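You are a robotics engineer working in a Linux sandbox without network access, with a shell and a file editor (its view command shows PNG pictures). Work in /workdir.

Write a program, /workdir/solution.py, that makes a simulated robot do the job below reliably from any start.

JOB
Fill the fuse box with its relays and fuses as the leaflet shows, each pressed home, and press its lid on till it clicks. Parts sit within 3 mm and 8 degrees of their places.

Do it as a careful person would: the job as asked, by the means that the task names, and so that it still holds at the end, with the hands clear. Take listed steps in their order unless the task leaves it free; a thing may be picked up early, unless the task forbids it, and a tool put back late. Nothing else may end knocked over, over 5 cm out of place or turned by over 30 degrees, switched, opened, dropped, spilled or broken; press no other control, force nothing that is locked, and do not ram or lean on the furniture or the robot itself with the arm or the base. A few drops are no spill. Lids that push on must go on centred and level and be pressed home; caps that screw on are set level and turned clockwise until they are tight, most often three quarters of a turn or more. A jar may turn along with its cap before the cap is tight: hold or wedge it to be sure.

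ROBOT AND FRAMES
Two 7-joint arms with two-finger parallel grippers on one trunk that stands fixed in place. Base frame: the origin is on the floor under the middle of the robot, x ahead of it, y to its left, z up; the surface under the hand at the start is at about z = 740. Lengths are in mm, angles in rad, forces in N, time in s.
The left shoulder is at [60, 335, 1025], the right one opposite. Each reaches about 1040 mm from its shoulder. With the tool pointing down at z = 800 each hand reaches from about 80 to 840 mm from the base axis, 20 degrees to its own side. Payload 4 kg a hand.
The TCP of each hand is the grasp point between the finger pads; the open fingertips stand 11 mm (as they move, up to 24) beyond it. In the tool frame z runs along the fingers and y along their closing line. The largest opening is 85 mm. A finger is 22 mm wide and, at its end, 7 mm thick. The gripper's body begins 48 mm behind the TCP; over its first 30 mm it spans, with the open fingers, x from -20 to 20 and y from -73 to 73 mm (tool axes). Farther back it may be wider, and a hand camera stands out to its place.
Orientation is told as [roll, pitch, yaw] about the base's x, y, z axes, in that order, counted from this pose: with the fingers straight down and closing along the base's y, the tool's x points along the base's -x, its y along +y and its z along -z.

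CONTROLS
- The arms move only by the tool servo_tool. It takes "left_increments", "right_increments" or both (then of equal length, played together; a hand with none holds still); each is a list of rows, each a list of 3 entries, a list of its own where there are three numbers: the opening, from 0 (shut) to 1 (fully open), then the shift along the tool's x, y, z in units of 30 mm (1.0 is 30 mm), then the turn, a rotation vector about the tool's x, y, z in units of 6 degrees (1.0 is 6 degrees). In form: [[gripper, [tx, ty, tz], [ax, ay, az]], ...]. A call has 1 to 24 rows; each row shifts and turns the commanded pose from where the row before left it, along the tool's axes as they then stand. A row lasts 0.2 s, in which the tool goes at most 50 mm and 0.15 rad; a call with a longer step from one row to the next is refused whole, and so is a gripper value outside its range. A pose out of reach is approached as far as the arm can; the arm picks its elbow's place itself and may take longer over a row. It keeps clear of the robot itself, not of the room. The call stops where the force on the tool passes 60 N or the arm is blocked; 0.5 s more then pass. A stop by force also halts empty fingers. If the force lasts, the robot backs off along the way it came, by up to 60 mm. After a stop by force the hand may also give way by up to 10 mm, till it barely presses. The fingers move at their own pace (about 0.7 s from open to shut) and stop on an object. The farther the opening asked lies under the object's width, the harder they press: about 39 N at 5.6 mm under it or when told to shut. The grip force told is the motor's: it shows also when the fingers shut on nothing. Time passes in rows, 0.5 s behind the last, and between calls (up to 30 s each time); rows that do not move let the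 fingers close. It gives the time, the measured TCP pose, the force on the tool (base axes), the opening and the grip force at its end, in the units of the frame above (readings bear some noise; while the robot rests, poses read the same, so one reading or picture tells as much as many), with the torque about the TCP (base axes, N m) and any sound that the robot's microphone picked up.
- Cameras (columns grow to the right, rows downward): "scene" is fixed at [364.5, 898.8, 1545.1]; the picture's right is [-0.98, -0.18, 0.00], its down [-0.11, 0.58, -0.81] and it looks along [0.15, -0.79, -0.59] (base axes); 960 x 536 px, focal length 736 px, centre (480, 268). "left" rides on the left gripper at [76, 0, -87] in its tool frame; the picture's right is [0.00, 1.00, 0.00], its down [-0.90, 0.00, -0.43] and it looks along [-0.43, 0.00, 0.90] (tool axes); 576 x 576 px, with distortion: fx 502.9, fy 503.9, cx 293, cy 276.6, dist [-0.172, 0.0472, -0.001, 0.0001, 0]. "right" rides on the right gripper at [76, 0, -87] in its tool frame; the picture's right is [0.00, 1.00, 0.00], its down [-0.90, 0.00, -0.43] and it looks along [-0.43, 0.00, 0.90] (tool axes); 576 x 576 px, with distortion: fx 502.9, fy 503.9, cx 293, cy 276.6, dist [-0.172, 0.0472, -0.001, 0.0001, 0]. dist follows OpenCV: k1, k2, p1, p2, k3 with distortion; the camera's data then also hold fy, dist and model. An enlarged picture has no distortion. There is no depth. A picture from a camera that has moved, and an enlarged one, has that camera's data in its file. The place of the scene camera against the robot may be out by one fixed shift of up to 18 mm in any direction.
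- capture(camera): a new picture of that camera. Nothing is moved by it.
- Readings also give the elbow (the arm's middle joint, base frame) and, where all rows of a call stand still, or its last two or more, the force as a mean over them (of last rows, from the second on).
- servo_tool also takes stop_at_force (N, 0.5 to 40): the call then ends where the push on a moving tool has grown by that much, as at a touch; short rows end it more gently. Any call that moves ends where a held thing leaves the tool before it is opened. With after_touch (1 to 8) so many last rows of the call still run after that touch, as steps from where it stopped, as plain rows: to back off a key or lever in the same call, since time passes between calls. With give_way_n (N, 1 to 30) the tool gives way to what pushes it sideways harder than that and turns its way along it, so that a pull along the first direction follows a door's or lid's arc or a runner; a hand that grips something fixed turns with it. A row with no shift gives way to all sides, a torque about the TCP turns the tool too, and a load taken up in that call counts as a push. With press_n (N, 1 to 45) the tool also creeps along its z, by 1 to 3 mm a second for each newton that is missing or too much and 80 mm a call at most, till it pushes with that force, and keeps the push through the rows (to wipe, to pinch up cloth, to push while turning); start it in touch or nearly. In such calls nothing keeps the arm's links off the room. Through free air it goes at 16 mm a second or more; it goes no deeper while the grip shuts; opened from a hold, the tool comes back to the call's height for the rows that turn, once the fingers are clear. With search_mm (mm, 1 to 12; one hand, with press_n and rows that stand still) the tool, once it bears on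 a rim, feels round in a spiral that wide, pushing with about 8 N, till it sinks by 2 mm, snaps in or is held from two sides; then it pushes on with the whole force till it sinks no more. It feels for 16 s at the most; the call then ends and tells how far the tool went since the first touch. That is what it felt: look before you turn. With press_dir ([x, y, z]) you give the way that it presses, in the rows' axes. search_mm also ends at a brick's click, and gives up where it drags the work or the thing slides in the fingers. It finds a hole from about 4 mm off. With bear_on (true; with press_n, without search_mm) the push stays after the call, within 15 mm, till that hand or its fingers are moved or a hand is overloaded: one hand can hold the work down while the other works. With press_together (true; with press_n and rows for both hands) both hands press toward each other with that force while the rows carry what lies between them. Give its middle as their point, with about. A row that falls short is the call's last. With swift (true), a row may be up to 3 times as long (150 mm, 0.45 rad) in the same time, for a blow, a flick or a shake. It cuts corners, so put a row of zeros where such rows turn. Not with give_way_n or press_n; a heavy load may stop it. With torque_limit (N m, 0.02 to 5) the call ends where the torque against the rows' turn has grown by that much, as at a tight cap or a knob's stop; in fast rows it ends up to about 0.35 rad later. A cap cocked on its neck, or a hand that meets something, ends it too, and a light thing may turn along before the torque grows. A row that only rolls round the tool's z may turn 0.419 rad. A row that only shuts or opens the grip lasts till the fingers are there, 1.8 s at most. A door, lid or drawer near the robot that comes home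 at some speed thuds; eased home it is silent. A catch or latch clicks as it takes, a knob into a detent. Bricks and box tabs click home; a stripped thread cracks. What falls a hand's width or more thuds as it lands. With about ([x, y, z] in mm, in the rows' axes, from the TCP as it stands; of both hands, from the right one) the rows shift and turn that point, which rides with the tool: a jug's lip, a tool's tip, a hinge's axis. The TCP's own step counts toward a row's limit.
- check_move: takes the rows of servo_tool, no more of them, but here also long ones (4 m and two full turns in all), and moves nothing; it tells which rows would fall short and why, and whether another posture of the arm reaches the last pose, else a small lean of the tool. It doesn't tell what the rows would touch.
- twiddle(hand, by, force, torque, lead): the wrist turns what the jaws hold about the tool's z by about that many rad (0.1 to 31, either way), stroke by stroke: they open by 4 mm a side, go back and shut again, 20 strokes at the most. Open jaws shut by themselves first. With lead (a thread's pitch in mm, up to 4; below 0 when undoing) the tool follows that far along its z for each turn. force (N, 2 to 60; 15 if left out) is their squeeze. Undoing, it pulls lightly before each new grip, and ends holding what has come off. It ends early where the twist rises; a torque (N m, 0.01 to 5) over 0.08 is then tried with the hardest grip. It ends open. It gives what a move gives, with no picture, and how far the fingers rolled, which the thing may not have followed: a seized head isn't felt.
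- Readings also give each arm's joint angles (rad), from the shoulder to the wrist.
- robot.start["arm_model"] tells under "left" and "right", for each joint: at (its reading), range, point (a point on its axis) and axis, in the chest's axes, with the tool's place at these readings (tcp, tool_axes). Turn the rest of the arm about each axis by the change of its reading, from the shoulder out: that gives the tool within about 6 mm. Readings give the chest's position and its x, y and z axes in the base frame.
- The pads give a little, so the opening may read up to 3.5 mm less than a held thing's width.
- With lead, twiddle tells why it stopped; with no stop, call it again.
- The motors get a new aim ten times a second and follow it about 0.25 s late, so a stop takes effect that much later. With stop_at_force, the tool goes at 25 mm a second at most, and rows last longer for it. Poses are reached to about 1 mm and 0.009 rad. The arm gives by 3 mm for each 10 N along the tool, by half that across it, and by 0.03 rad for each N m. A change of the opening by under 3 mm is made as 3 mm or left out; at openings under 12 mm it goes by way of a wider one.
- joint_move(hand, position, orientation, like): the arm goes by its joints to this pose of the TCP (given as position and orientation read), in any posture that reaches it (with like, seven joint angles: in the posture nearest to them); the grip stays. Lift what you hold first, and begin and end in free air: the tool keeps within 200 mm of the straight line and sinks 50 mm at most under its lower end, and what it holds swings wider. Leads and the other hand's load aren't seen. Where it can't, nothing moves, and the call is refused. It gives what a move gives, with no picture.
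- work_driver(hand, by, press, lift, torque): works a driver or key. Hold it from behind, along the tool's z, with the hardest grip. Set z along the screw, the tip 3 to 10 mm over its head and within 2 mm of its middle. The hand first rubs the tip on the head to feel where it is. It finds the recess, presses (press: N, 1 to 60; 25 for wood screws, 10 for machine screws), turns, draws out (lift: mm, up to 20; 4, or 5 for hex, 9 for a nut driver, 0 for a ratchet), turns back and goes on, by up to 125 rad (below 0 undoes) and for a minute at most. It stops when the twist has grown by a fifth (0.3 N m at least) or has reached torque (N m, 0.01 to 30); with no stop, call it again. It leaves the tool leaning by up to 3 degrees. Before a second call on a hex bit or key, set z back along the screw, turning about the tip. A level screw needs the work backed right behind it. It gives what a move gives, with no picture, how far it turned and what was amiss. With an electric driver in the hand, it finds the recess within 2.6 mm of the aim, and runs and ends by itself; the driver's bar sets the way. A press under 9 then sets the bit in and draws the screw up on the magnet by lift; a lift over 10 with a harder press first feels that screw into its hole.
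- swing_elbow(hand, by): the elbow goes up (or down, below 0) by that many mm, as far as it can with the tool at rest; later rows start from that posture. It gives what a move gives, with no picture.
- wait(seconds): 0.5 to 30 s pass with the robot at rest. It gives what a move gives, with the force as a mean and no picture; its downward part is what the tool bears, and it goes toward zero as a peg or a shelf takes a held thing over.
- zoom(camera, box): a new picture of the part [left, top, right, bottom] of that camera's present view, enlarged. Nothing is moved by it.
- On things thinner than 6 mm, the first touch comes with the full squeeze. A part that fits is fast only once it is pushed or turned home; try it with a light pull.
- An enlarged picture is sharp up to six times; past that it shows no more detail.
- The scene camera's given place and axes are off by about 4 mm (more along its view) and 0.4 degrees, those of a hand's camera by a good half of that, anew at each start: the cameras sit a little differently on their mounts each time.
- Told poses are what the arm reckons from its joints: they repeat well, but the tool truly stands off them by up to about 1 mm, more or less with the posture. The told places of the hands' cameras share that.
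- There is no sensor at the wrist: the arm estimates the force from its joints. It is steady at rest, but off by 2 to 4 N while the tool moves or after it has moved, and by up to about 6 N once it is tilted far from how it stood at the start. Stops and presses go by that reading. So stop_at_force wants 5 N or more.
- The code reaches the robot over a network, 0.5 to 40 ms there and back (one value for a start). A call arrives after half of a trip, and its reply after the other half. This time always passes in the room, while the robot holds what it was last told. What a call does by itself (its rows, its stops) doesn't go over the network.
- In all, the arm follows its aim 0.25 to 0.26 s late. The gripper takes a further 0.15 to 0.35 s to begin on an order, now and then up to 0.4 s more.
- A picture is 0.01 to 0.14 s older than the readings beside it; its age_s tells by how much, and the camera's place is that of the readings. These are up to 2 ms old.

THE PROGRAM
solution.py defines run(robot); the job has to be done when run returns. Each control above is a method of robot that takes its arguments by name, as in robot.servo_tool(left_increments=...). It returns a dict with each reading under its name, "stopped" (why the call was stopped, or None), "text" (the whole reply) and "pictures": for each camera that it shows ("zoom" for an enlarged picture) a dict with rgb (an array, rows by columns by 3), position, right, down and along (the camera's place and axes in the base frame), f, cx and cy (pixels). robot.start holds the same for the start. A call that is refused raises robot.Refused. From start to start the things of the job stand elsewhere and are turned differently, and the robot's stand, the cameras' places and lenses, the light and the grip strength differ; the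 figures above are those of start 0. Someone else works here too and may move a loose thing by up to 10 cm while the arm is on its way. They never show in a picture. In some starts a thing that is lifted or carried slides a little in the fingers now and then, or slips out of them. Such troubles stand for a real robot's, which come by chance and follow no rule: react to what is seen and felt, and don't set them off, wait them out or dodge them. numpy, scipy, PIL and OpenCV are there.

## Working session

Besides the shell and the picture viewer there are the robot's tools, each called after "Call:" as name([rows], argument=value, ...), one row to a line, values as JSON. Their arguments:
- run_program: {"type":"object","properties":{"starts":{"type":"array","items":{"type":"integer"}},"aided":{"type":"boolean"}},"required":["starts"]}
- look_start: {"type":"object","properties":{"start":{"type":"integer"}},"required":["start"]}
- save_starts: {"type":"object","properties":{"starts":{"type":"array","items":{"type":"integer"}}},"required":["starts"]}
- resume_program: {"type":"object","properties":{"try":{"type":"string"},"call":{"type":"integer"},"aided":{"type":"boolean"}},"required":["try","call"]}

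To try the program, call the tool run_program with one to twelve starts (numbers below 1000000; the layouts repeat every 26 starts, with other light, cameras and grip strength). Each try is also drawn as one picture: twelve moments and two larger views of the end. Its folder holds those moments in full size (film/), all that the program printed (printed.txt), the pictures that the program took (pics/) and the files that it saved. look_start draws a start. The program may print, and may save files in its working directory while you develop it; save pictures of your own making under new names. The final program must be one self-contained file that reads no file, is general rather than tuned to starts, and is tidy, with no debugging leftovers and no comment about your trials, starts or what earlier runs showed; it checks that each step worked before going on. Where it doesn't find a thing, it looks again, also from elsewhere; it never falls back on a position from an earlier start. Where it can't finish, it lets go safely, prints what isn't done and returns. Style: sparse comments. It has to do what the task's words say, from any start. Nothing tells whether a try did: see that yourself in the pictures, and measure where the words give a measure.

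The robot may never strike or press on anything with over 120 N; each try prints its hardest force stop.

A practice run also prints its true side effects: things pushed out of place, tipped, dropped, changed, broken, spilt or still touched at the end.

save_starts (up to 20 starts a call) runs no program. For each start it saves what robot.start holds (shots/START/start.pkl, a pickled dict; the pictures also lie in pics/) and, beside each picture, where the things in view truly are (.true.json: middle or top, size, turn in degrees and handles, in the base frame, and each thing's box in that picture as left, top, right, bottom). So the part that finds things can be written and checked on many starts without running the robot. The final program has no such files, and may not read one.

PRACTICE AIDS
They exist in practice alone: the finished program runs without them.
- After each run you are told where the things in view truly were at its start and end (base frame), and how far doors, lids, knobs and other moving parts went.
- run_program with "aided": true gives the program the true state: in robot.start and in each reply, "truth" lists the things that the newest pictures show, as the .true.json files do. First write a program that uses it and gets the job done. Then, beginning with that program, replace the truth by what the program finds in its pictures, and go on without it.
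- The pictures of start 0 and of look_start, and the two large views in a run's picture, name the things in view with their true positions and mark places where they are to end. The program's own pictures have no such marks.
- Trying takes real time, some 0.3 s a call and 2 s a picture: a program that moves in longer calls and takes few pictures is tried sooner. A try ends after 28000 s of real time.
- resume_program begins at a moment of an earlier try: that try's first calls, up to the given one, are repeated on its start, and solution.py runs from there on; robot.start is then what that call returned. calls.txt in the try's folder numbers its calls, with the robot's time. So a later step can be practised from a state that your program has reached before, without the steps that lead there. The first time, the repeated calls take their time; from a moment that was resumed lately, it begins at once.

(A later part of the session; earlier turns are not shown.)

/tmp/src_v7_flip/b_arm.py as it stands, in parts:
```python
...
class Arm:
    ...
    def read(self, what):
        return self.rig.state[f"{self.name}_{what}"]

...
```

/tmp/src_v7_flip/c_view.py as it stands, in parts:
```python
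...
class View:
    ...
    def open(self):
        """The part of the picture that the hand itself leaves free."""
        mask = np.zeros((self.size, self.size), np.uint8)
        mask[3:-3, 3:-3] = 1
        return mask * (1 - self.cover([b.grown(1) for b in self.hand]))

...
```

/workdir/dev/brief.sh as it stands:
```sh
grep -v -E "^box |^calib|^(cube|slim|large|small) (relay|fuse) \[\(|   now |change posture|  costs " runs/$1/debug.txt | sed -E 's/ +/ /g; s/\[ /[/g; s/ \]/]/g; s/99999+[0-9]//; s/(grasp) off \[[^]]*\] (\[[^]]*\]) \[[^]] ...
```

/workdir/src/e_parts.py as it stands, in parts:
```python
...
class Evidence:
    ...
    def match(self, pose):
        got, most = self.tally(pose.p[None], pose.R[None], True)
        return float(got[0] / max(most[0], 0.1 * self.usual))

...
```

View /workdir/view/c.png

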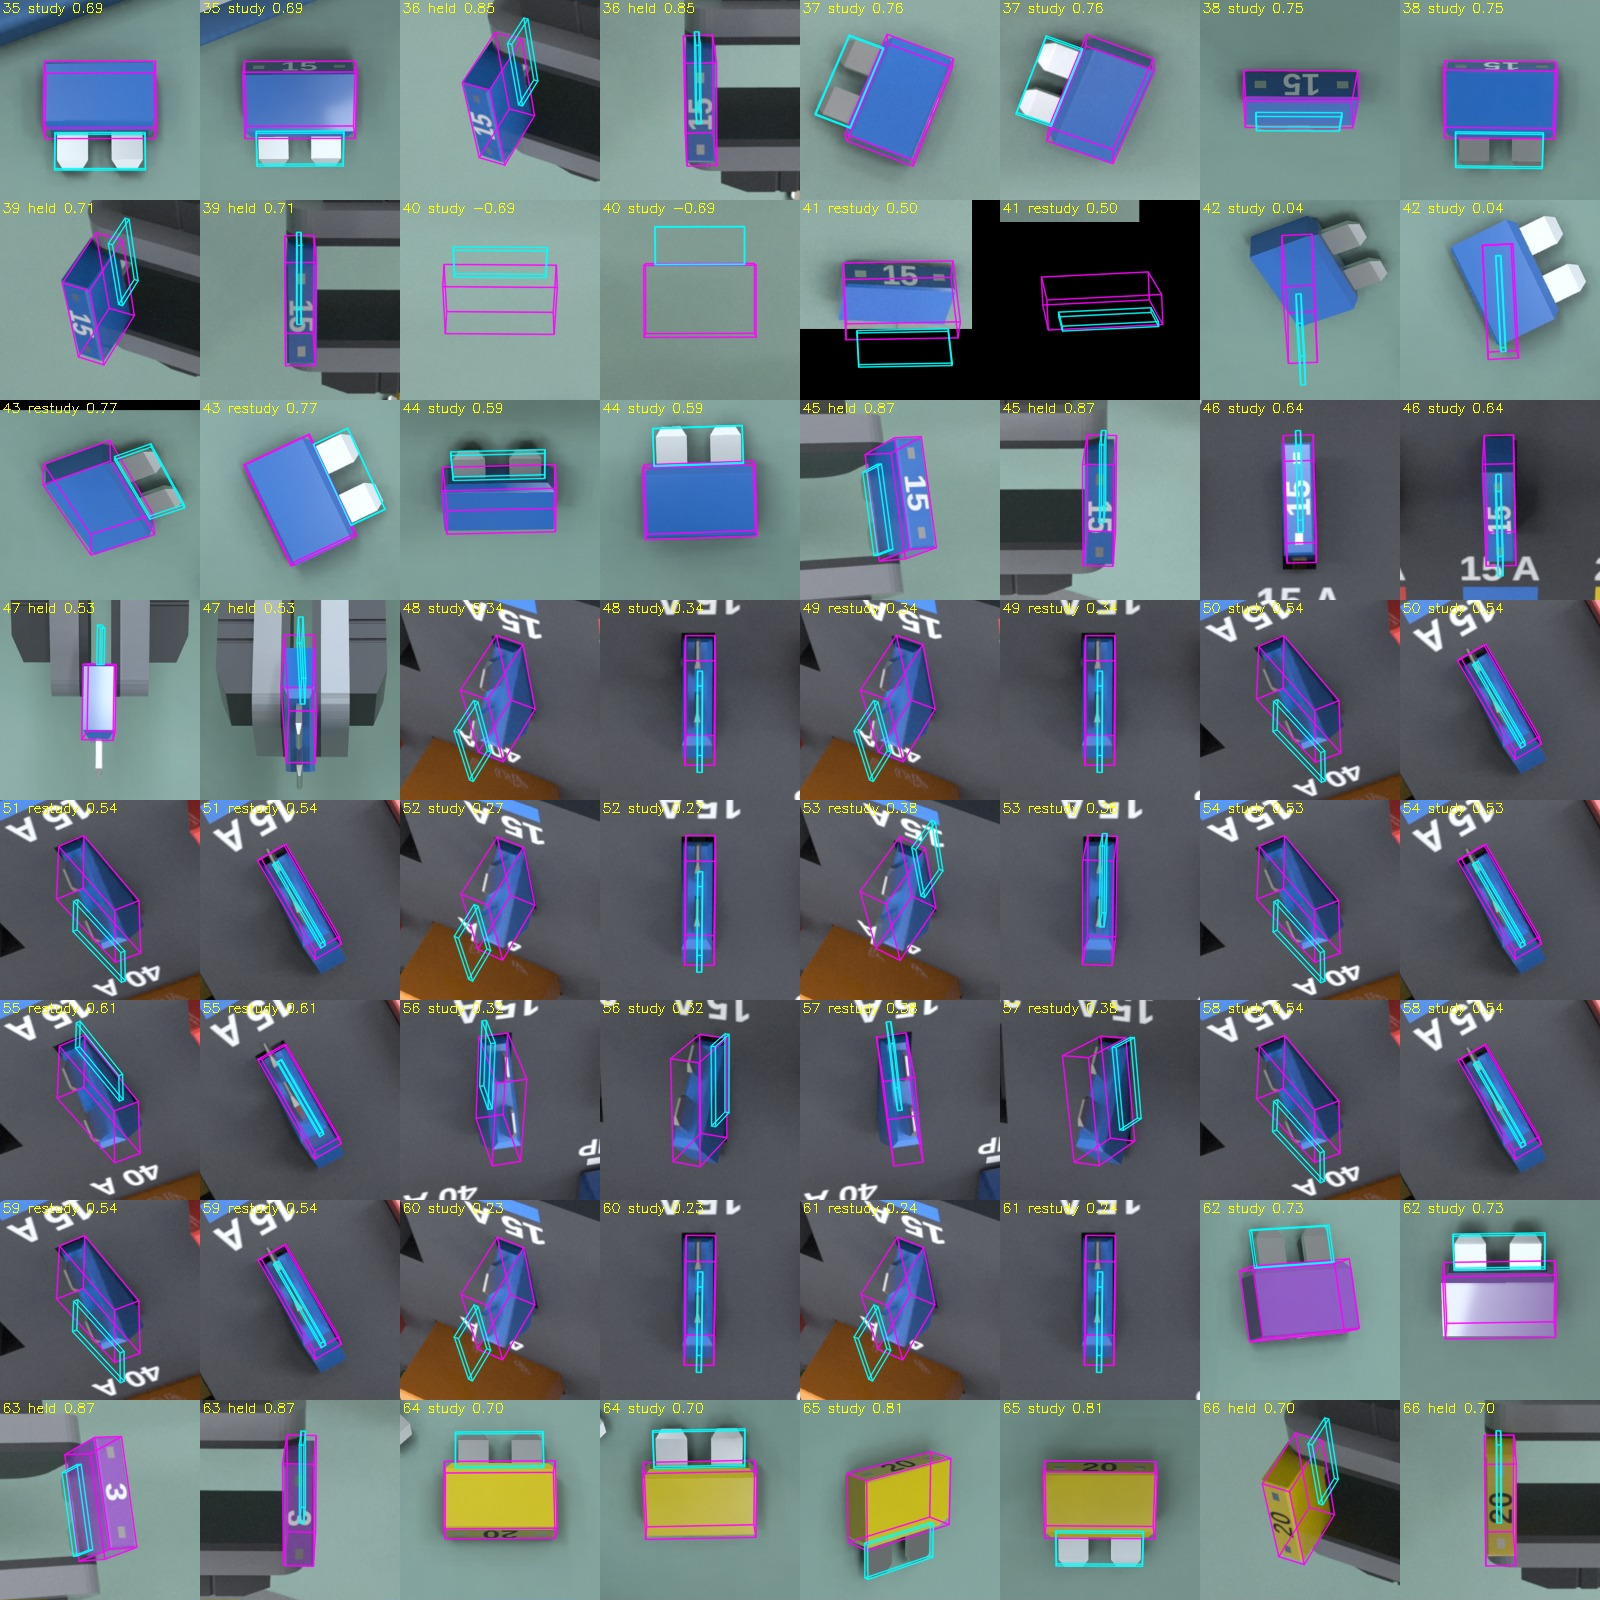

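```bash
cd /workdir; python - <<'E'
import re,glob,collections
rows=[]
for d in sorted(glob.glob('runs/027_*')+glob.glob('runs/034_*')+glob.glob('runs/042_*')+glob.glob('runs/02[3-6]_*')):
    try: L=open(d+'/debug.txt').read().splitlines()
    except: continue
    cur=None
    for i,l in enumerate(L):
        m=re.match(r'^([a-z ]+?) (cube relay|slim relay|large fuse|small fuse) ',l)
        if m: cur=m.group(2)
        if l.startswith('lid'): cur='lid'
        if l.startswith('   touch'):
            seq=[l]
            for k in range(1,6):
                if i+k<len(L) and re.match(r'   (search|push|press)',L[i+k]): seq.append(L[i+k])
                else: break
            rows.append((d,cur,seq))
c=collections.Counter()
for d,cur,seq in rows:
    key=(cur,tuple(s.split()[0]+('+' if ' True' in s[-14:] else '-') for s in seq))
    c[key]+=1
for k,v in sorted(c.items(),key=str): print(v,k)
import numpy as np
for kind in('small fuse','large fuse'):
    t=[float(s[0].split()[1]) for d,cur,s in rows if cur==kind]; print(kind,np.histogram(t,np.arange(-3,19))[0])
for d,cur,seq in rows:
    if cur!='lid' and any(s.startswith('   press') for s in seq): print(d[5:],cur,' | '.join(re.sub(r' +',' ',s)[:45] for s in seq))
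E
```

```text
108 ('cube relay', ('touch-', 'push+'))
16 ('cube relay', ('touch-', 'search+'))
66 ('cube relay', ('touch-', 'search-', 'push+'))
2 ('cube relay', ('touch-', 'search-', 'push-', 'press+', 'pressed+'))
121 ('large fuse', ('touch-', 'push+'))
13 ('large fuse', ('touch-', 'push-', 'press+', 'pressed+'))
1 ('large fuse', ('touch-', 'push-', 'press+', 'pressed-'))
5 ('large fuse', ('touch-', 'search+'))
4 ('large fuse', ('touch-', 'search-', 'push+'))
1 ('large fuse', ('touch-', 'search-', 'push-', 'press+', 'pressed+'))
42 ('lid', ('touch-', 'push+', 'press+', 'pressed+'))
51 ('slim relay', ('touch-', 'push+'))
18 ('slim relay', ('touch-', 'search+'))
1 ('slim relay', ('touch-', 'search-'))
26 ('slim relay', ('touch-', 'search-', 'push+'))
1 ('slim relay', ('touch-', 'search-', 'push-', 'press+', 'pressed+'))
1 ('slim relay', ('touch-', 'search-', 'push-', 'press+', 'pressed-'))
18 ('small fuse', ('touch-', 'push+'))
7 ('small fuse', ('touch-', 'push-', 'press+', 'pressed+'))
3 ('small fuse', ('touch-', 'push-', 'press+', 'pressed-'))
2 ('small fuse', ('touch-', 'push-', 'press-', 'pressed+'))
293 ('small fuse', ('touch-', 'search+'))
1 ('small fuse', ('touch-', 'search-'))
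8 ('small fuse', ('touch-', 'search-', 'push+'))
2 ('small fuse', ('touch-', 'search-', 'push-', 'press+', 'pressed+'))
1 ('small fuse', ('touch-', 'search-', 'push-', 'press+', 'pressed-'))
1 ('small fuse', ('touch-',))
small fuse [  0   0   0   1   4  14  18  60 129  77  25   6   2   0   0   0   0   0
   0   0   0]
large fuse [ 0  0  0  0  0  1  5 15 46 51  9  4  5  3  2  1  3  0  0  0  0]
023_start1 small fuse  touch 1.8 of 9.4 [-0.3, 1.0, -3.1] False |  push 5.1 [ 0.86 -0.74 -0. ] [1.4, 2.6, 1.3]  |  press from 2.0 right False False |  pressed -1.0 [-1.0, -1.1, 9.0] [0.81 2.84] T
023_start1 small fuse  touch 3.5 of 9.4 [-0.3, -0.6, 7.8] False |  push -3.2 [-1.04 0.7 0.03] [-1.0, -0.4, 6.1] |  press from 1.9 right False False |  pressed -1.1 [-2.2, -2.2, 12.6] [0.89 2.98] 
023_start13 large fuse  touch 6.2 of 17.299999999999997 [-0.1, 0.6,  |  push 4.4 [1.52 1.04 0.01] [-1.6, -0.8, 4.0]  |  press from 2.9 right True True |  pressed 0.4 [-0.2, -0.9, 0.5] [1.12 1.04] Tr
023_start15 large fuse  touch 4.1 of 17.299999999999997 [-2.4, -1.7, |  push 3.8 [0.47 0.06 0. ] [-2.5, -1.1, 3.1] F |  press from 4.6 right True False |  pressed -0.2 [-1.5, 0.2, 0.1] [1.98 0.51] Tr
023_start19 large fuse  touch 5.9 of 17.299999999999997 [0.0, 0.4, - |  push 3.7 [-1.89 -1.05 0.01] [0.3, -0.1, 1.6] |  press from 4.0 right True False |  pressed 0.5 [-1.0, 1.1, 0.5] [1.57 2.55] Tru
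023_start21 small fuse  touch 2.0 of 9.4 [0.0, 0.5, 4.0] False |  push 1.8 [ 0.64 -1.37 -0.01] [0.1, 0.2, 4.7] |  press from 3.0 right True False |  pressed 2.5 [-1.3, 0.9, 3.2] [3. 0.58] False
023_start25 small fuse  touch 3.4 of 9.4 [-0.9, -1.7, 7.9] False |  push -2.3 [-1.87 0.27 0. ] [-0.7, -0.7, 8.6] |  press from 2.9 right True False |  pressed 0.0 [-0.1, -1.0, 3.6] [2. 0.76] True
023_start8 cube relay  touch 12.9 of 11.0 [0.5, -0.9, 0.8] False |  search 6.8 [0.6, -0.4, 1.3] [-5.8 -0.07 -0.0 |  push 0.1 [-2.7 0.61 -0.01] [0.9, -2.3, 1.7]  |  press from -0.3 right False True |  pressed -1.8 [1.5, 0.0, 5.8] [-0.4 2.02] Tru
023_start8 slim relay  touch 8.7 of 11.0 [0.1, -1.1, 0.1] False |  search 7.9 [0.7, -4.8, 8.1] [-0.54 -0.31 0.0 |  push -0.5 [-1.54 1.69 0.02] [0.3, -3.4, 9.7] |  press from 9.8 right True False |  pressed 10.0 [0.5, -1.6, 3.9] [0.81 1.48] Fa
023_start8 large fuse  touch 5.6 of 17.299999999999997 [1.0, 0.0, 0 |  push 4.9 [-0.75 -1.84 0. ] [-0.7, -0.6, 3.5] |  press from 2.2 right True False |  pressed -0.5 [0.1, -0.9, 1.4] [ 2.39 -1.82] 
023_start8 small fuse  touch 3.2 of 9.4 [-0.9, 1.3, 4.3] False |  push 0.2 [-3.01 -0.43 0.79] [-1.0, 0.9, 4.9] |  press from 1.5 left False True |  pressed -0.9 [-3.6, 3.2, 4.9] [-0.85 -2.27] 
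023_start8 small fuse  touch 3.5 of 9.4 [0.1, -2.0, 1.1] False |  push 2.6 [ 0.07 -4.16 -0.01] [0.2, -3.1, 1.3 |  press from 0.0 right False True |  pressed -1.8 [0.3, -3.7, 6.1] [2. 1.15] True
027_start28 large fuse  touch 4.4 of 17.299999999999997 [-0.7, 1.3,  |  push 3.3 [-0.79 0.65 -0.01] [-1.0, -1.9, -0. |  press from 1.2 right False True |  pressed -0.3 [-2.6, 0.2, 3.9] [0.95 2.14] Tr
027_start28 large fuse  touch 4.1 of 17.299999999999997 [-0.8, 1.1,  |  push 3.8 [ 0.38 -0.23 -0. ] [-3.8, -0.9, 4.4 |  press from 5.0 right True False |  pressed 0.0 [-1.9, 1.4, -0.1] [ 1.47 -0.67] 
027_start28 small fuse  touch 2.1 of 9.4 [-1.5, 0.5, 0.7] False |  push -0.2 [ 0.85 -0.48 -0. ] [-1.0, 0.2, 1.2 |  press from 1.3 right True True |  pressed -0.8 [-2.2, -2.5, 1.1] [1.49 2.99] T
027_start28 small fuse  touch 2.0 of 9.4 [-0.5, 1.2, 3.6] False |  push -0.1 [-0.48 1.2 0. ] [-0.7, 2.1, 2.1] F |  press from 1.7 right True False |  pressed -0.3 [-1.3, 0.1, 2.4] [0.95 1.1 ] Tr
027_start29 large fuse  touch 5.9 of 17.299999999999997 [1.3, -0.7,  |  push 4.2 [-1.11 -1.39 0.01] [1.3, -0.5, 3.3] |  press from 2.4 right True True |  pressed 0.3 [-0.9, -1.6, 4.2] [0.63 1.57] Tr
027_start38 slim relay  touch 9.7 of 11.0 [2.4, 2.7, 2.0] False |  search 2.8 [4.5, 4.0, 1.0] [ 1.6 -3.01 -0.96 |  push 2.7 [ 1.6 -3.21 -0.97] [4.2, 4.0, 1.3]  |  press from 5.7 right True False |  pressed 0.2 [-0.3, -0.1, -0.2] [ 1.94 -0.08]
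027_start38 large fuse  touch 4.5 of 17.299999999999997 [0.9, 4.8, 6 |  push 4.2 [ 0.44 -1.02 0.12] [0.7, 6.0, 4.6]  |  press from 4.3 right True False |  pressed -0.5 [-2.7, -0.4, 2.5] [1.27 0.67] T
027_start38 small fuse  touch 6.6 of 9.4 [-0.3, -0.3, 1.4] False |  search 2.5 [0.0, 6.3, 5.2] [-2.64 -1.63 0.04 |  push -0.2 [-1.64 -2.34 0.02] [1.2, 3.5, 5.9] |  press from 2.3 right True False |  pressed -0.2 [-1.4, -1.3, 2.4] [1.63 2.36] T
034_start53 large fuse  touch 5.9 of 17.299999999999997 [0.7, 1.0, 0 |  push 4.5 [-1.63 -1.05 0.02] [0.8, 1.1, 1.4]  |  press from 3.9 right True False |  pressed 0.7 [-1.5, -2.2, 2.7] [-0.04 2.21] T
034_start53 large fuse  touch 7.2 of 17.299999999999997 [0.2, 0.3, 1 |  push 5.6 [-1.63 -1.88 -0.06] [-0.3, -0.4, 4. |  press from 5.4 right True False |  pressed 6.3 [0.5, -1.0, 2.3] [4.87 0.48] Fal
034_start53 large fuse  touch 6.8 of 17.299999999999997 [1.0, 1.0, 4 |  push 3.6 [-0.74 0.64 0.2 ] [-0.4, 1.8, 5.7]  |  press from 4.2 right True False |  pressed 0.2 [1.6, -1.4, 0.5] [1.55 0.59] Tru
034_start53 small fuse  touch 5.6 of 9.4 [1.6, -1.1, 0.0] False |  search 3.0 [0.0, 4.8, 10.4] [1.48 4.37 0.02] |  push 0.1 [2.99 2.38 0.05] [-2.8, 0.1, 12.8]  |  press from 3.4 right True False |  pressed 3.4 [1.5, -0.1, 0.0] [0.46 2.44] Fal
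034_start67 large fuse  touch 3.8 of 17.299999999999997 [0.1, 1.2, - |  push 5.4 [1.57 0.25 0.02] [-1.1, 0.3, -0.1]  |  press from 2.0 right False True |  pressed 0.5 [-1.7, -1.6, 8.8] [1.44 1.8 ] Tr
034_start70 cube relay  touch 10.4 of 11.0 [-1.2, -1.2, -1.8] False |  search 3.3 [0.7, -0.3, -0.1] [ 2.78 -1.77 -0 |  push 0.7 [ 2.47 -1.37 -0.1 ] [1.2, -1.2, -0. |  press from 2.5 right True False |  pressed 0.2 [1.7, 0.0, 0.5] [-1.72 -0.55] Tr
042_start83 large fuse  touch 5.6 of 17.299999999999997 [0.5, -0.5,  |  push 3.6 [-0.23 -1.21 -0. ] [-2.7, -1.4, 3.3 |  press from 3.3 right True False |  pressed 0.5 [0.0, -1.5, 1.7] [2.62 1.91] Tru
042_start83 small fuse  touch 3.1 of 9.4 [-3.4, -3.1, 6.0] False |  push 0.5 [-0.89 0.05 0. ] [-2.4, -3.1, 5.3]  |  press from 2.1 right True False |  pressed -0.4 [-2.9, -3.6, 1.7] [0.9 3.08] Tr
042_start88 large fuse  touch 4.8 of 17.299999999999997 [-3.2, -0.1, |  push 4.5 [-1.18 -1.04 0. ] [-2.1, -1.1, 1.6] |  press from 1.6 right False True |  pressed -0.1 [-5.2, -1.2, 8.5] [0.75 2.1 ] T
042_start89 small fuse  touch 1.4 of 9.4 [1.0, 0.5, -2.3] False |  push 2.9 [ 0.74 -1.27 0. ] [0.4, 0.4, 0.2] F |  press from 1.0 right False True |  pressed -1.6 [-0.5, -3.2, 7.8] [1.16 2.87] T
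042_start90 large fuse  touch 13.0 of 17.299999999999997 [1.3, 1.8,  |  search 8.4 [1.6, 5.7, 8.4] [-3.62 3.47 0.95] |  push 7.7 [-2.66 0.87 0.69] [-0.6, 3.1, 5.0]  |  press from 2.5 right True True |  pressed 0.8 [0.6, -0.4, 0.9] [ 3.07 -0.86] T
042_start90 small fuse  touch 6.6 of 9.4 [1.2, -0.2, 0.6] False |  search 2.5 [5.7, -2.1, 8.7] [ 2.21 -2.42 -0. |  push -1.8 [-0.99 0.88 0.01] [1.9, -3.5, 7.5] |  press from 1.2 right True True |  pressed -0.8 [0.9, -2.7, 1.5] [1.11 0.28] Tr
042_start96 small fuse  touch 3.5 of 9.4 [0.0, -0.1, 6.7] False |  push 2.7 [ 0.18 0.76 -0. ] [0.5, -1.3, 5.1]  |  press from 2.7 right True False |  pressed 2.3 [0.2, -0.4, 3.0] [ 1.84 -0.14] F
042_start96 small fuse  touch 0.1 of 9.4 [-0.6, -1.8, 0.3] False |  push -1.6 [ 0.48 -0.17 -0.23] [1.2, -2.3, 2. |  press from 5.7 right True False |  pressed 5.5 [0.1, 0.3, 4.0] [0.86 1.99] Fals
```

```bash
cd /workdir; for s in 83 84 82 77; do echo == $s; grep -E "^[a-z].* t |TROUBLE|pick |grasp|put down|clearing" runs/042_start$s/debug.txt | sed -E 's/ +/ /g; s/\[ /[/g; s/ \]/]/g; s/(grasp) off \[[^]]*\] (\[[^]]*\]) \[[^]]*\] F \[[^]]*\] \[[^]]*\]/\1 \2/; s/99999+[0-9]//' | awk '/^[a-z]/{if(t)printf "%s",b; b="";t=0} {b=b $0 "\n"} /TROUBLE/&&!/no longer/{t=1} END{if(t)printf "%s",b}' | cut -c1-130; done
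```

```text
== 83
red large fuse [552.47 28.94 753.38] t 865.2
 pick right 7.5 rough w 36.0 bite 4.6 spare 5.5 tilt 0.0
 grasp [0.31 0.04 -0.64] width 34.3 of 36.0 asked 30.8 grip 18.3 False
 put down [387.71 46.2 764.53] 93.0
 pick left 1.5 w 29.0 bite 6.8 spare 5.5 tilt 0.0
 grasp [-0.18 -0.1 0.24] width 29.2 of 29.0 asked 0 grip 38.9 False
 TROUBLE the red large fuse has slipped out of the fingers 930.9 
 pick left 1.5 w 29.0 bite 6.8 spare 5.5 tilt 0.0
 grasp [0.04 0.13 -0.37] width 29.2 of 29.0 asked 0 grip 38.6 False
 grasp [0.12 -0.1 0.34] width 9.4 of 9.0 asked 0 grip 38.8 False
blue small fuse [592.28 177.89 742.67] t 1520.7
 pick left 6.4 w 19.1 bite 2.6 spare 2.0 tilt 0.0
 grasp failed off [0.86 -0.07 0.93] [1.09 1.48 -7.27] F [0.6, -0.7, -0.3] True
 TROUBLE the fingers did not close on the blue small fuse 1546.2 
 pick left 6.6 w 19.1 bite 2.1 spare 2.0 tilt 0.0
 grasp failed off [-0.18 0.33 0.36] [-0.37 -0.94 -7.34] F [-1.4, -0.2, -0.8] True
 TROUBLE the fingers did not close on the blue small fuse 1562.6 
 pick left 7.2 w 19.1 bite 2.7 spare 2.0 tilt 0.0
 grasp failed off [0.26 0.91 0.09] [0.31 1.77 -7.91] F [1.0, -0.9, -0.8] True
 TROUBLE the fingers did not close on the blue small fuse 1578.3 
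 pick left 8.4 w 19.1 bite 2.0 spare 2.0 tilt 14.0
 grasp failed off [0.67 -0.02 -0.42] [-1.77 -0.38 -7.86] F [-1.5, -1.7, 1.6] True
 TROUBLE the fingers did not close on the blue small fuse 1595.5 
 pick left 7.9 w 19.1 bite 2.0 spare 2.0 tilt 15.0
 grasp failed off [-0.27 0.96 0.36] [2.29 0.43 -6.61] F [-0.5, -1.5, -0.7] True
 TROUBLE the fingers did not close on the blue small fuse 1611.6 
 pick left 8.6 rough w 26.0 bite 3.3 spare 3.5 tilt 0.0
 grasp failed off [0.7 -0.64 -0.] [0.51 -2.91 -7.9] F [0.0, -0.2, 0.6] True
 TROUBLE the fingers did not close on the blue small fuse 1629.2 
 pick left 7.6 w 19.1 bite 3.4 spare 2.0 tilt 0.0
 grasp failed off [-0.03 -0.18 -0.18] [-0.34 -0.83 -7.58] F [1.4, -0.2, -0.9] True
 TROUBLE the fingers did not close on the blue small fuse 1657.7 
 pick left 8.1 w 19.1 bite 2.7 spare 2.0 tilt 0.0
 grasp failed off [0.24 0.07 0.57] [-0.34 1.36 -7.63] F [-1.6, -0.2, 1.7] True
 TROUBLE the fingers did not close on the blue small fuse 1674.7 
red small fuse [690.96 178.43 742.92] t 1674.7
 pick left 7.4 rough w 26.0 bite 4.9 spare 5.5 tilt 0.0
 grasp [-0.64 0.43 -0.47] width 23.8 of 26.0 asked 19.4 grip 18.9 False
 put down [424.69 40.62 765.17] 125.0
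 TROUBLE the red small fuse has slipped out of the fingers 1701.6 
 pick left 2.9 w 19.1 bite 3.1 spare 5.5 tilt 0.0
 grasp [-0.05 -0. -0.37] width 19.1 of 19.1 asked 17.0 grip 18.1 False
 grasp [-0.02 0.51 -0.66] width 5.1 of 5.1 asked 0 grip 36.7 False
blue small fuse [592.82 178.35 742.97] t 1823.8
 pick left 6.3 w 19.1 bite 2.7 spare 2.0 tilt 0.0
 grasp failed off [0.34 0.11 0.29] [0.8 -0.66 -7.71] F [-1.3, -0.9, 0.2] True
 TROUBLE the fingers did not close on the blue small fuse 1854.6 
 pick left 6.4 w 19.1 bite 3.4 spare 2.0 tilt 0.0
 grasp failed off [0.14 0.16 0.37] [0.44 0.81 -7.63] F [-0.6, -0.6, -0.4] True
 TROUBLE the fingers did not close on the blue small fuse 1870.3 
 pick left 7.2 w 19.1 bite 2.7 spare 2.0 tilt 0.0
 grasp [0.63 -0.34 -1.86] width 19.1 of 19.1 asked 17.2 grip 17.5 False
 grasp [0.02 0.48 -0.36] width 5.1 of 5.1 asked 0 grip 36.4 False
== 84
black cube relay [800.8 76.49 753.81] t 533.6
 pick left 1.9 w 28.0 bite 8.3 spare 5.5 tilt 15.0
 grasp [0.47 0.33 0.44] width 28.1 of 28.0 asked 0 grip 29.8 False
 grasp [-0.44 0.55 -0.36] width 28.5 of 28.0 asked 0 grip 30.1 False
 TROUBLE the black cube relay has slipped out of the fingers 620.5 
 pick left 1.2 w 28.0 bite 19.0 spare 5.5 tilt 0.0
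 grasp [0.57 0.11 -0.09] width 28.1 of 28.0 asked 0 grip 30.1 False
 grasp [0.05 0.1 -0.07] width 28.1 of 28.0 asked 0 grip 29.4 False
yellow small fuse [551.25 51.36 750.86] t 1393.9
 pick left 3.6 w 19.1 bite 3.4 spare 5.5 tilt 0.0
 grasp [0.65 0.09 -0.35] width 19.2 of 19.1 asked 16.7 grip 17.5 False
 grasp [-0.74 -0.05 0.05] width 5.2 of 5.1 asked 0 grip 28.0 False
 TROUBLE the yellow small fuse has slipped out of the fingers 1460.3 
 pick right 7.6 w 19.1 bite 1.7 spare 3.5 tilt 9.0
 grasp [0.68 -0.52 -1.21] width 17.8 of 19.1 asked 17.8 grip 1.4 False
 TROUBLE the yellow small fuse does not come along 1514.9 
 pick left 10.6 rough w 24.0 bite 2.2 spare 3.5 tilt 0.0
 grasp [-0.29 -0.71 -0.] width 21.5 of 24.0 asked 19.2 grip 16.8 False
 put down [414.24 31.39 765.] 102.0
 pick left 4.1 w 19.1 bite 3.4 spare 5.5 tilt 2.0
 grasp [-0.05 1.25 -0.01] width 19.2 of 19.1 asked 16.7 grip 17.1 False
 grasp [0.46 0.1 -0.23] width 5.2 of 5.1 asked 0 grip 27.3 False
blue small fuse [534.14 -28.57 742.49] t 1942.8
 pick left 8.5 rough w 20.0 bite 3.7 spare 5.5 tilt 0.0
 grasp [0.03 -0.01 -0.01] width 18.9 of 20.0 asked 17.4 grip 16.9 False
 put down [432.29 38.77 763.95] 125.0
 TROUBLE the blue small fuse has slipped out of the fingers 1977.2 
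 pick left 3.4 w 19.1 bite 3.1 spare 5.5 tilt 0.0
 grasp [0.99 -0.41 0.68] width 19.2 of 19.1 asked 17.0 grip 17.3 False
 grasp [-0.68 0.46 -0.55] width 5.2 of 5.1 asked 0 grip 27.5 False
== 82
red small fuse [602.64 57.16 761.45] t 1533.1
 pick left 6.9 w 19.1 bite 2.1 spare 5.5 tilt 0.0
 grasp [-0.29 0.09 -1.08] width 15.0 of 19.1 asked 14.5 grip 0.8 False
 grasp failed off [0.11 -0.12 0.52] [-0.29 0.09 -1.08] F [1.4, 0.3, 0.7] False
 TROUBLE the fingers did not close on the red small fuse 1569.1 
 pick right 6.7 w 19.1 bite 2.1 spare 5.5 tilt 0.0
 grasp [0.07 -0.8 -0.94] width 18.7 of 19.1 asked 17.7 grip 2.8 False
 TROUBLE the red small fuse does not come along 1591.7 
 pick right 6.6 w 19.1 bite 2.1 spare 5.5 tilt 0.0
 grasp [0.08 -0.57 -0.82] width 18.4 of 19.1 asked 17.7 grip 1.9 False
 TROUBLE the red small fuse does not come along 1611.4 
 pick right 6.6 w 19.1 bite 2.1 spare 5.5 tilt 0.0
 grasp [-0.23 -0.52 -0.89] width 18.7 of 19.1 asked 17.7 grip 2.9 False
 TROUBLE the red small fuse does not come along 1631.3 
 pick right 6.3 w 19.1 bite 2.5 spare 5.5 tilt 0.0
 grasp [0.18 0.16 -1.18] width 13.9 of 19.1 asked 14.1 grip 0.5 False
 grasp failed off [-0.42 -0.45 0.82] [0.18 0.16 -1.18] F [-1.4, -2.7, 5.7] False
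 TROUBLE the fingers did not close on the red small fuse 1651.5 
 pick left 6.8 w 19.1 bite 2.1 spare 5.5 tilt 0.0
 grasp [-0.33 -0.06 -0.98] width 13.3 of 19.1 asked 14.5 grip 3.2 False
 grasp failed off [0.24 0.48 0.82] [-0.33 -0.06 -0.98] F [0.4, 2.3, 2.0] False
 TROUBLE the fingers did not close on the red small fuse 1689.6 
 pick right 4.2 w 5.1 bite 4.2 spare 5.5 tilt 6.0
 grasp [0.27 -0.56 -0.18] width 5.1 of 5.1 asked 0 grip 31.2 False
== 77
red small fuse [474.06 125.68 742.99] t 1623.7
 pick left 7.6 rough w 24.0 bite 4.0 spare 5.5 tilt 0.0
 grasp [-0. -0.26 0.29] width 21.6 of 24.0 asked 21.2 grip 1.4 False
 put down [413.17 35.75 765.04] 75.0
 TROUBLE the red small fuse has slipped out of the fingers 1664.5 
 pick left 3.3 w 19.1 bite 3.1 spare 5.5 tilt 0.0
 grasp [0.45 -0.54 -0.01] width 19.2 of 19.1 asked 17.0 grip 18.1 False
 grasp [-0.19 -0.17 -0.26] width 5.2 of 5.1 asked 0 grip 26.6 False
```

```bash
cd /workdir; grep -n -A45 "^blue small fuse \[592.28" runs/042_start83/debug.txt | grep -E "#|grasp" | cut -c1-170 | head -24; grep "   box" runs/042_start83/debug.txt | tail -4; grep calib runs/042_start83/debug.txt | cut -c1-250; ls runs/042_start83/pics | wc -l
```

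```text
260-   #42 study shift [0.28 0.73 0.16] turn [-0.57 -0.33  0.23] flip 0 match 0.63 lead 0.091
262-   grasp failed off [ 0.86 -0.07  0.93] [ 1.09  1.48 -7.27] F [0.6, -0.7, -0.3] True
265-   #43 study shift [-0.92 -0.4  -0.17] turn [-0.   -0.   -1.28] flip 0 match 0.75 lead 0.100
267-   grasp failed off [-0.18  0.33  0.36] [-0.37 -0.94 -7.34] F [-1.4, -0.2, -0.8] True
270-   #44 study shift [1.11 0.54 0.13] turn [-0.    0.    1.87] flip 0 match 0.59 lead 0.100
272-   grasp failed off [0.26 0.91 0.09] [ 0.31  1.77 -7.91] F [1.0, -0.9, -0.8] True
275-   #45 study shift [-0.88 -0.45 -0.54] turn [-0.47  1.19 -1.56] flip 0 match 0.82 lead 0.100
277-   grasp failed off [ 0.67 -0.02 -0.42] [-1.77 -0.38 -7.86] F [-1.5, -1.7, 1.6] True
280-   #46 study shift [1.08 0.45 0.71] turn [ 0.46 -1.19  0.39] flip 0 match 0.73 lead 0.100
282-   grasp failed off [-0.27  0.96  0.36] [ 2.29  0.43 -6.61] F [-0.5, -1.5, -0.7] True
285-   #47 study shift [-1.09 -0.44 -0.95] turn [-0.29  0.53 -0.37] flip 0 match 0.80 lead 0.100
287-   grasp failed off [ 0.7  -0.64 -0.  ] [ 0.51 -2.91 -7.9 ] F [0.0, -0.2, 0.6] True
290-   #48 study shift [0.41 0.39 0.89] turn [ 0.28 -0.53  0.06] flip 179 match 0.82 lead 0.100
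292-   #49 study shift [-0.59 -0.62 -0.18] turn [-0.    0.    0.21] flip 179 match 0.75 lead 0.100
294-   grasp failed off [-0.03 -0.18 -0.18] [-0.34 -0.83 -7.58] F [1.4, -0.2, -0.9] True
297-   #50 study shift [1.14 0.27 0.25] turn [-0.   -0.    1.29] flip 179 match 0.65 lead 0.100
299-   grasp failed off [0.24 0.07 0.57] [-0.34  1.36 -7.63] F [-1.6, -0.2, 1.7] True
   box [ 0.03  1.44 -0.57] [ 0.88  1.42 -2.45] 0.53
   box [ 0.06  1.5  -0.51] [ 1.22  1.59 -2.38] 0.51
   box [ 0.24  1.87 -0.38] [ 1.29  1.76 -1.79] 0.41
   box [ 0.26  1.62 -0.62] [ 1.43  1.76 -2.77] 0.44
calibration [ 648.91 -190.56  784.41] [ 0.03 -0.01 -0.57] [('l', array([ 2.46, -0.2 ,  2.6 , -2.51,  0.81,  2.98])), ('r', array([-0.94,  2.14,  2.56,  4.04, -2.84,  1.82]))] [0.15 0.58 0.13 0.18 0.24 0.13 0.13 0.32 0.14 0.22 0.48 0.29 0.19 0.14 0.17
352
```

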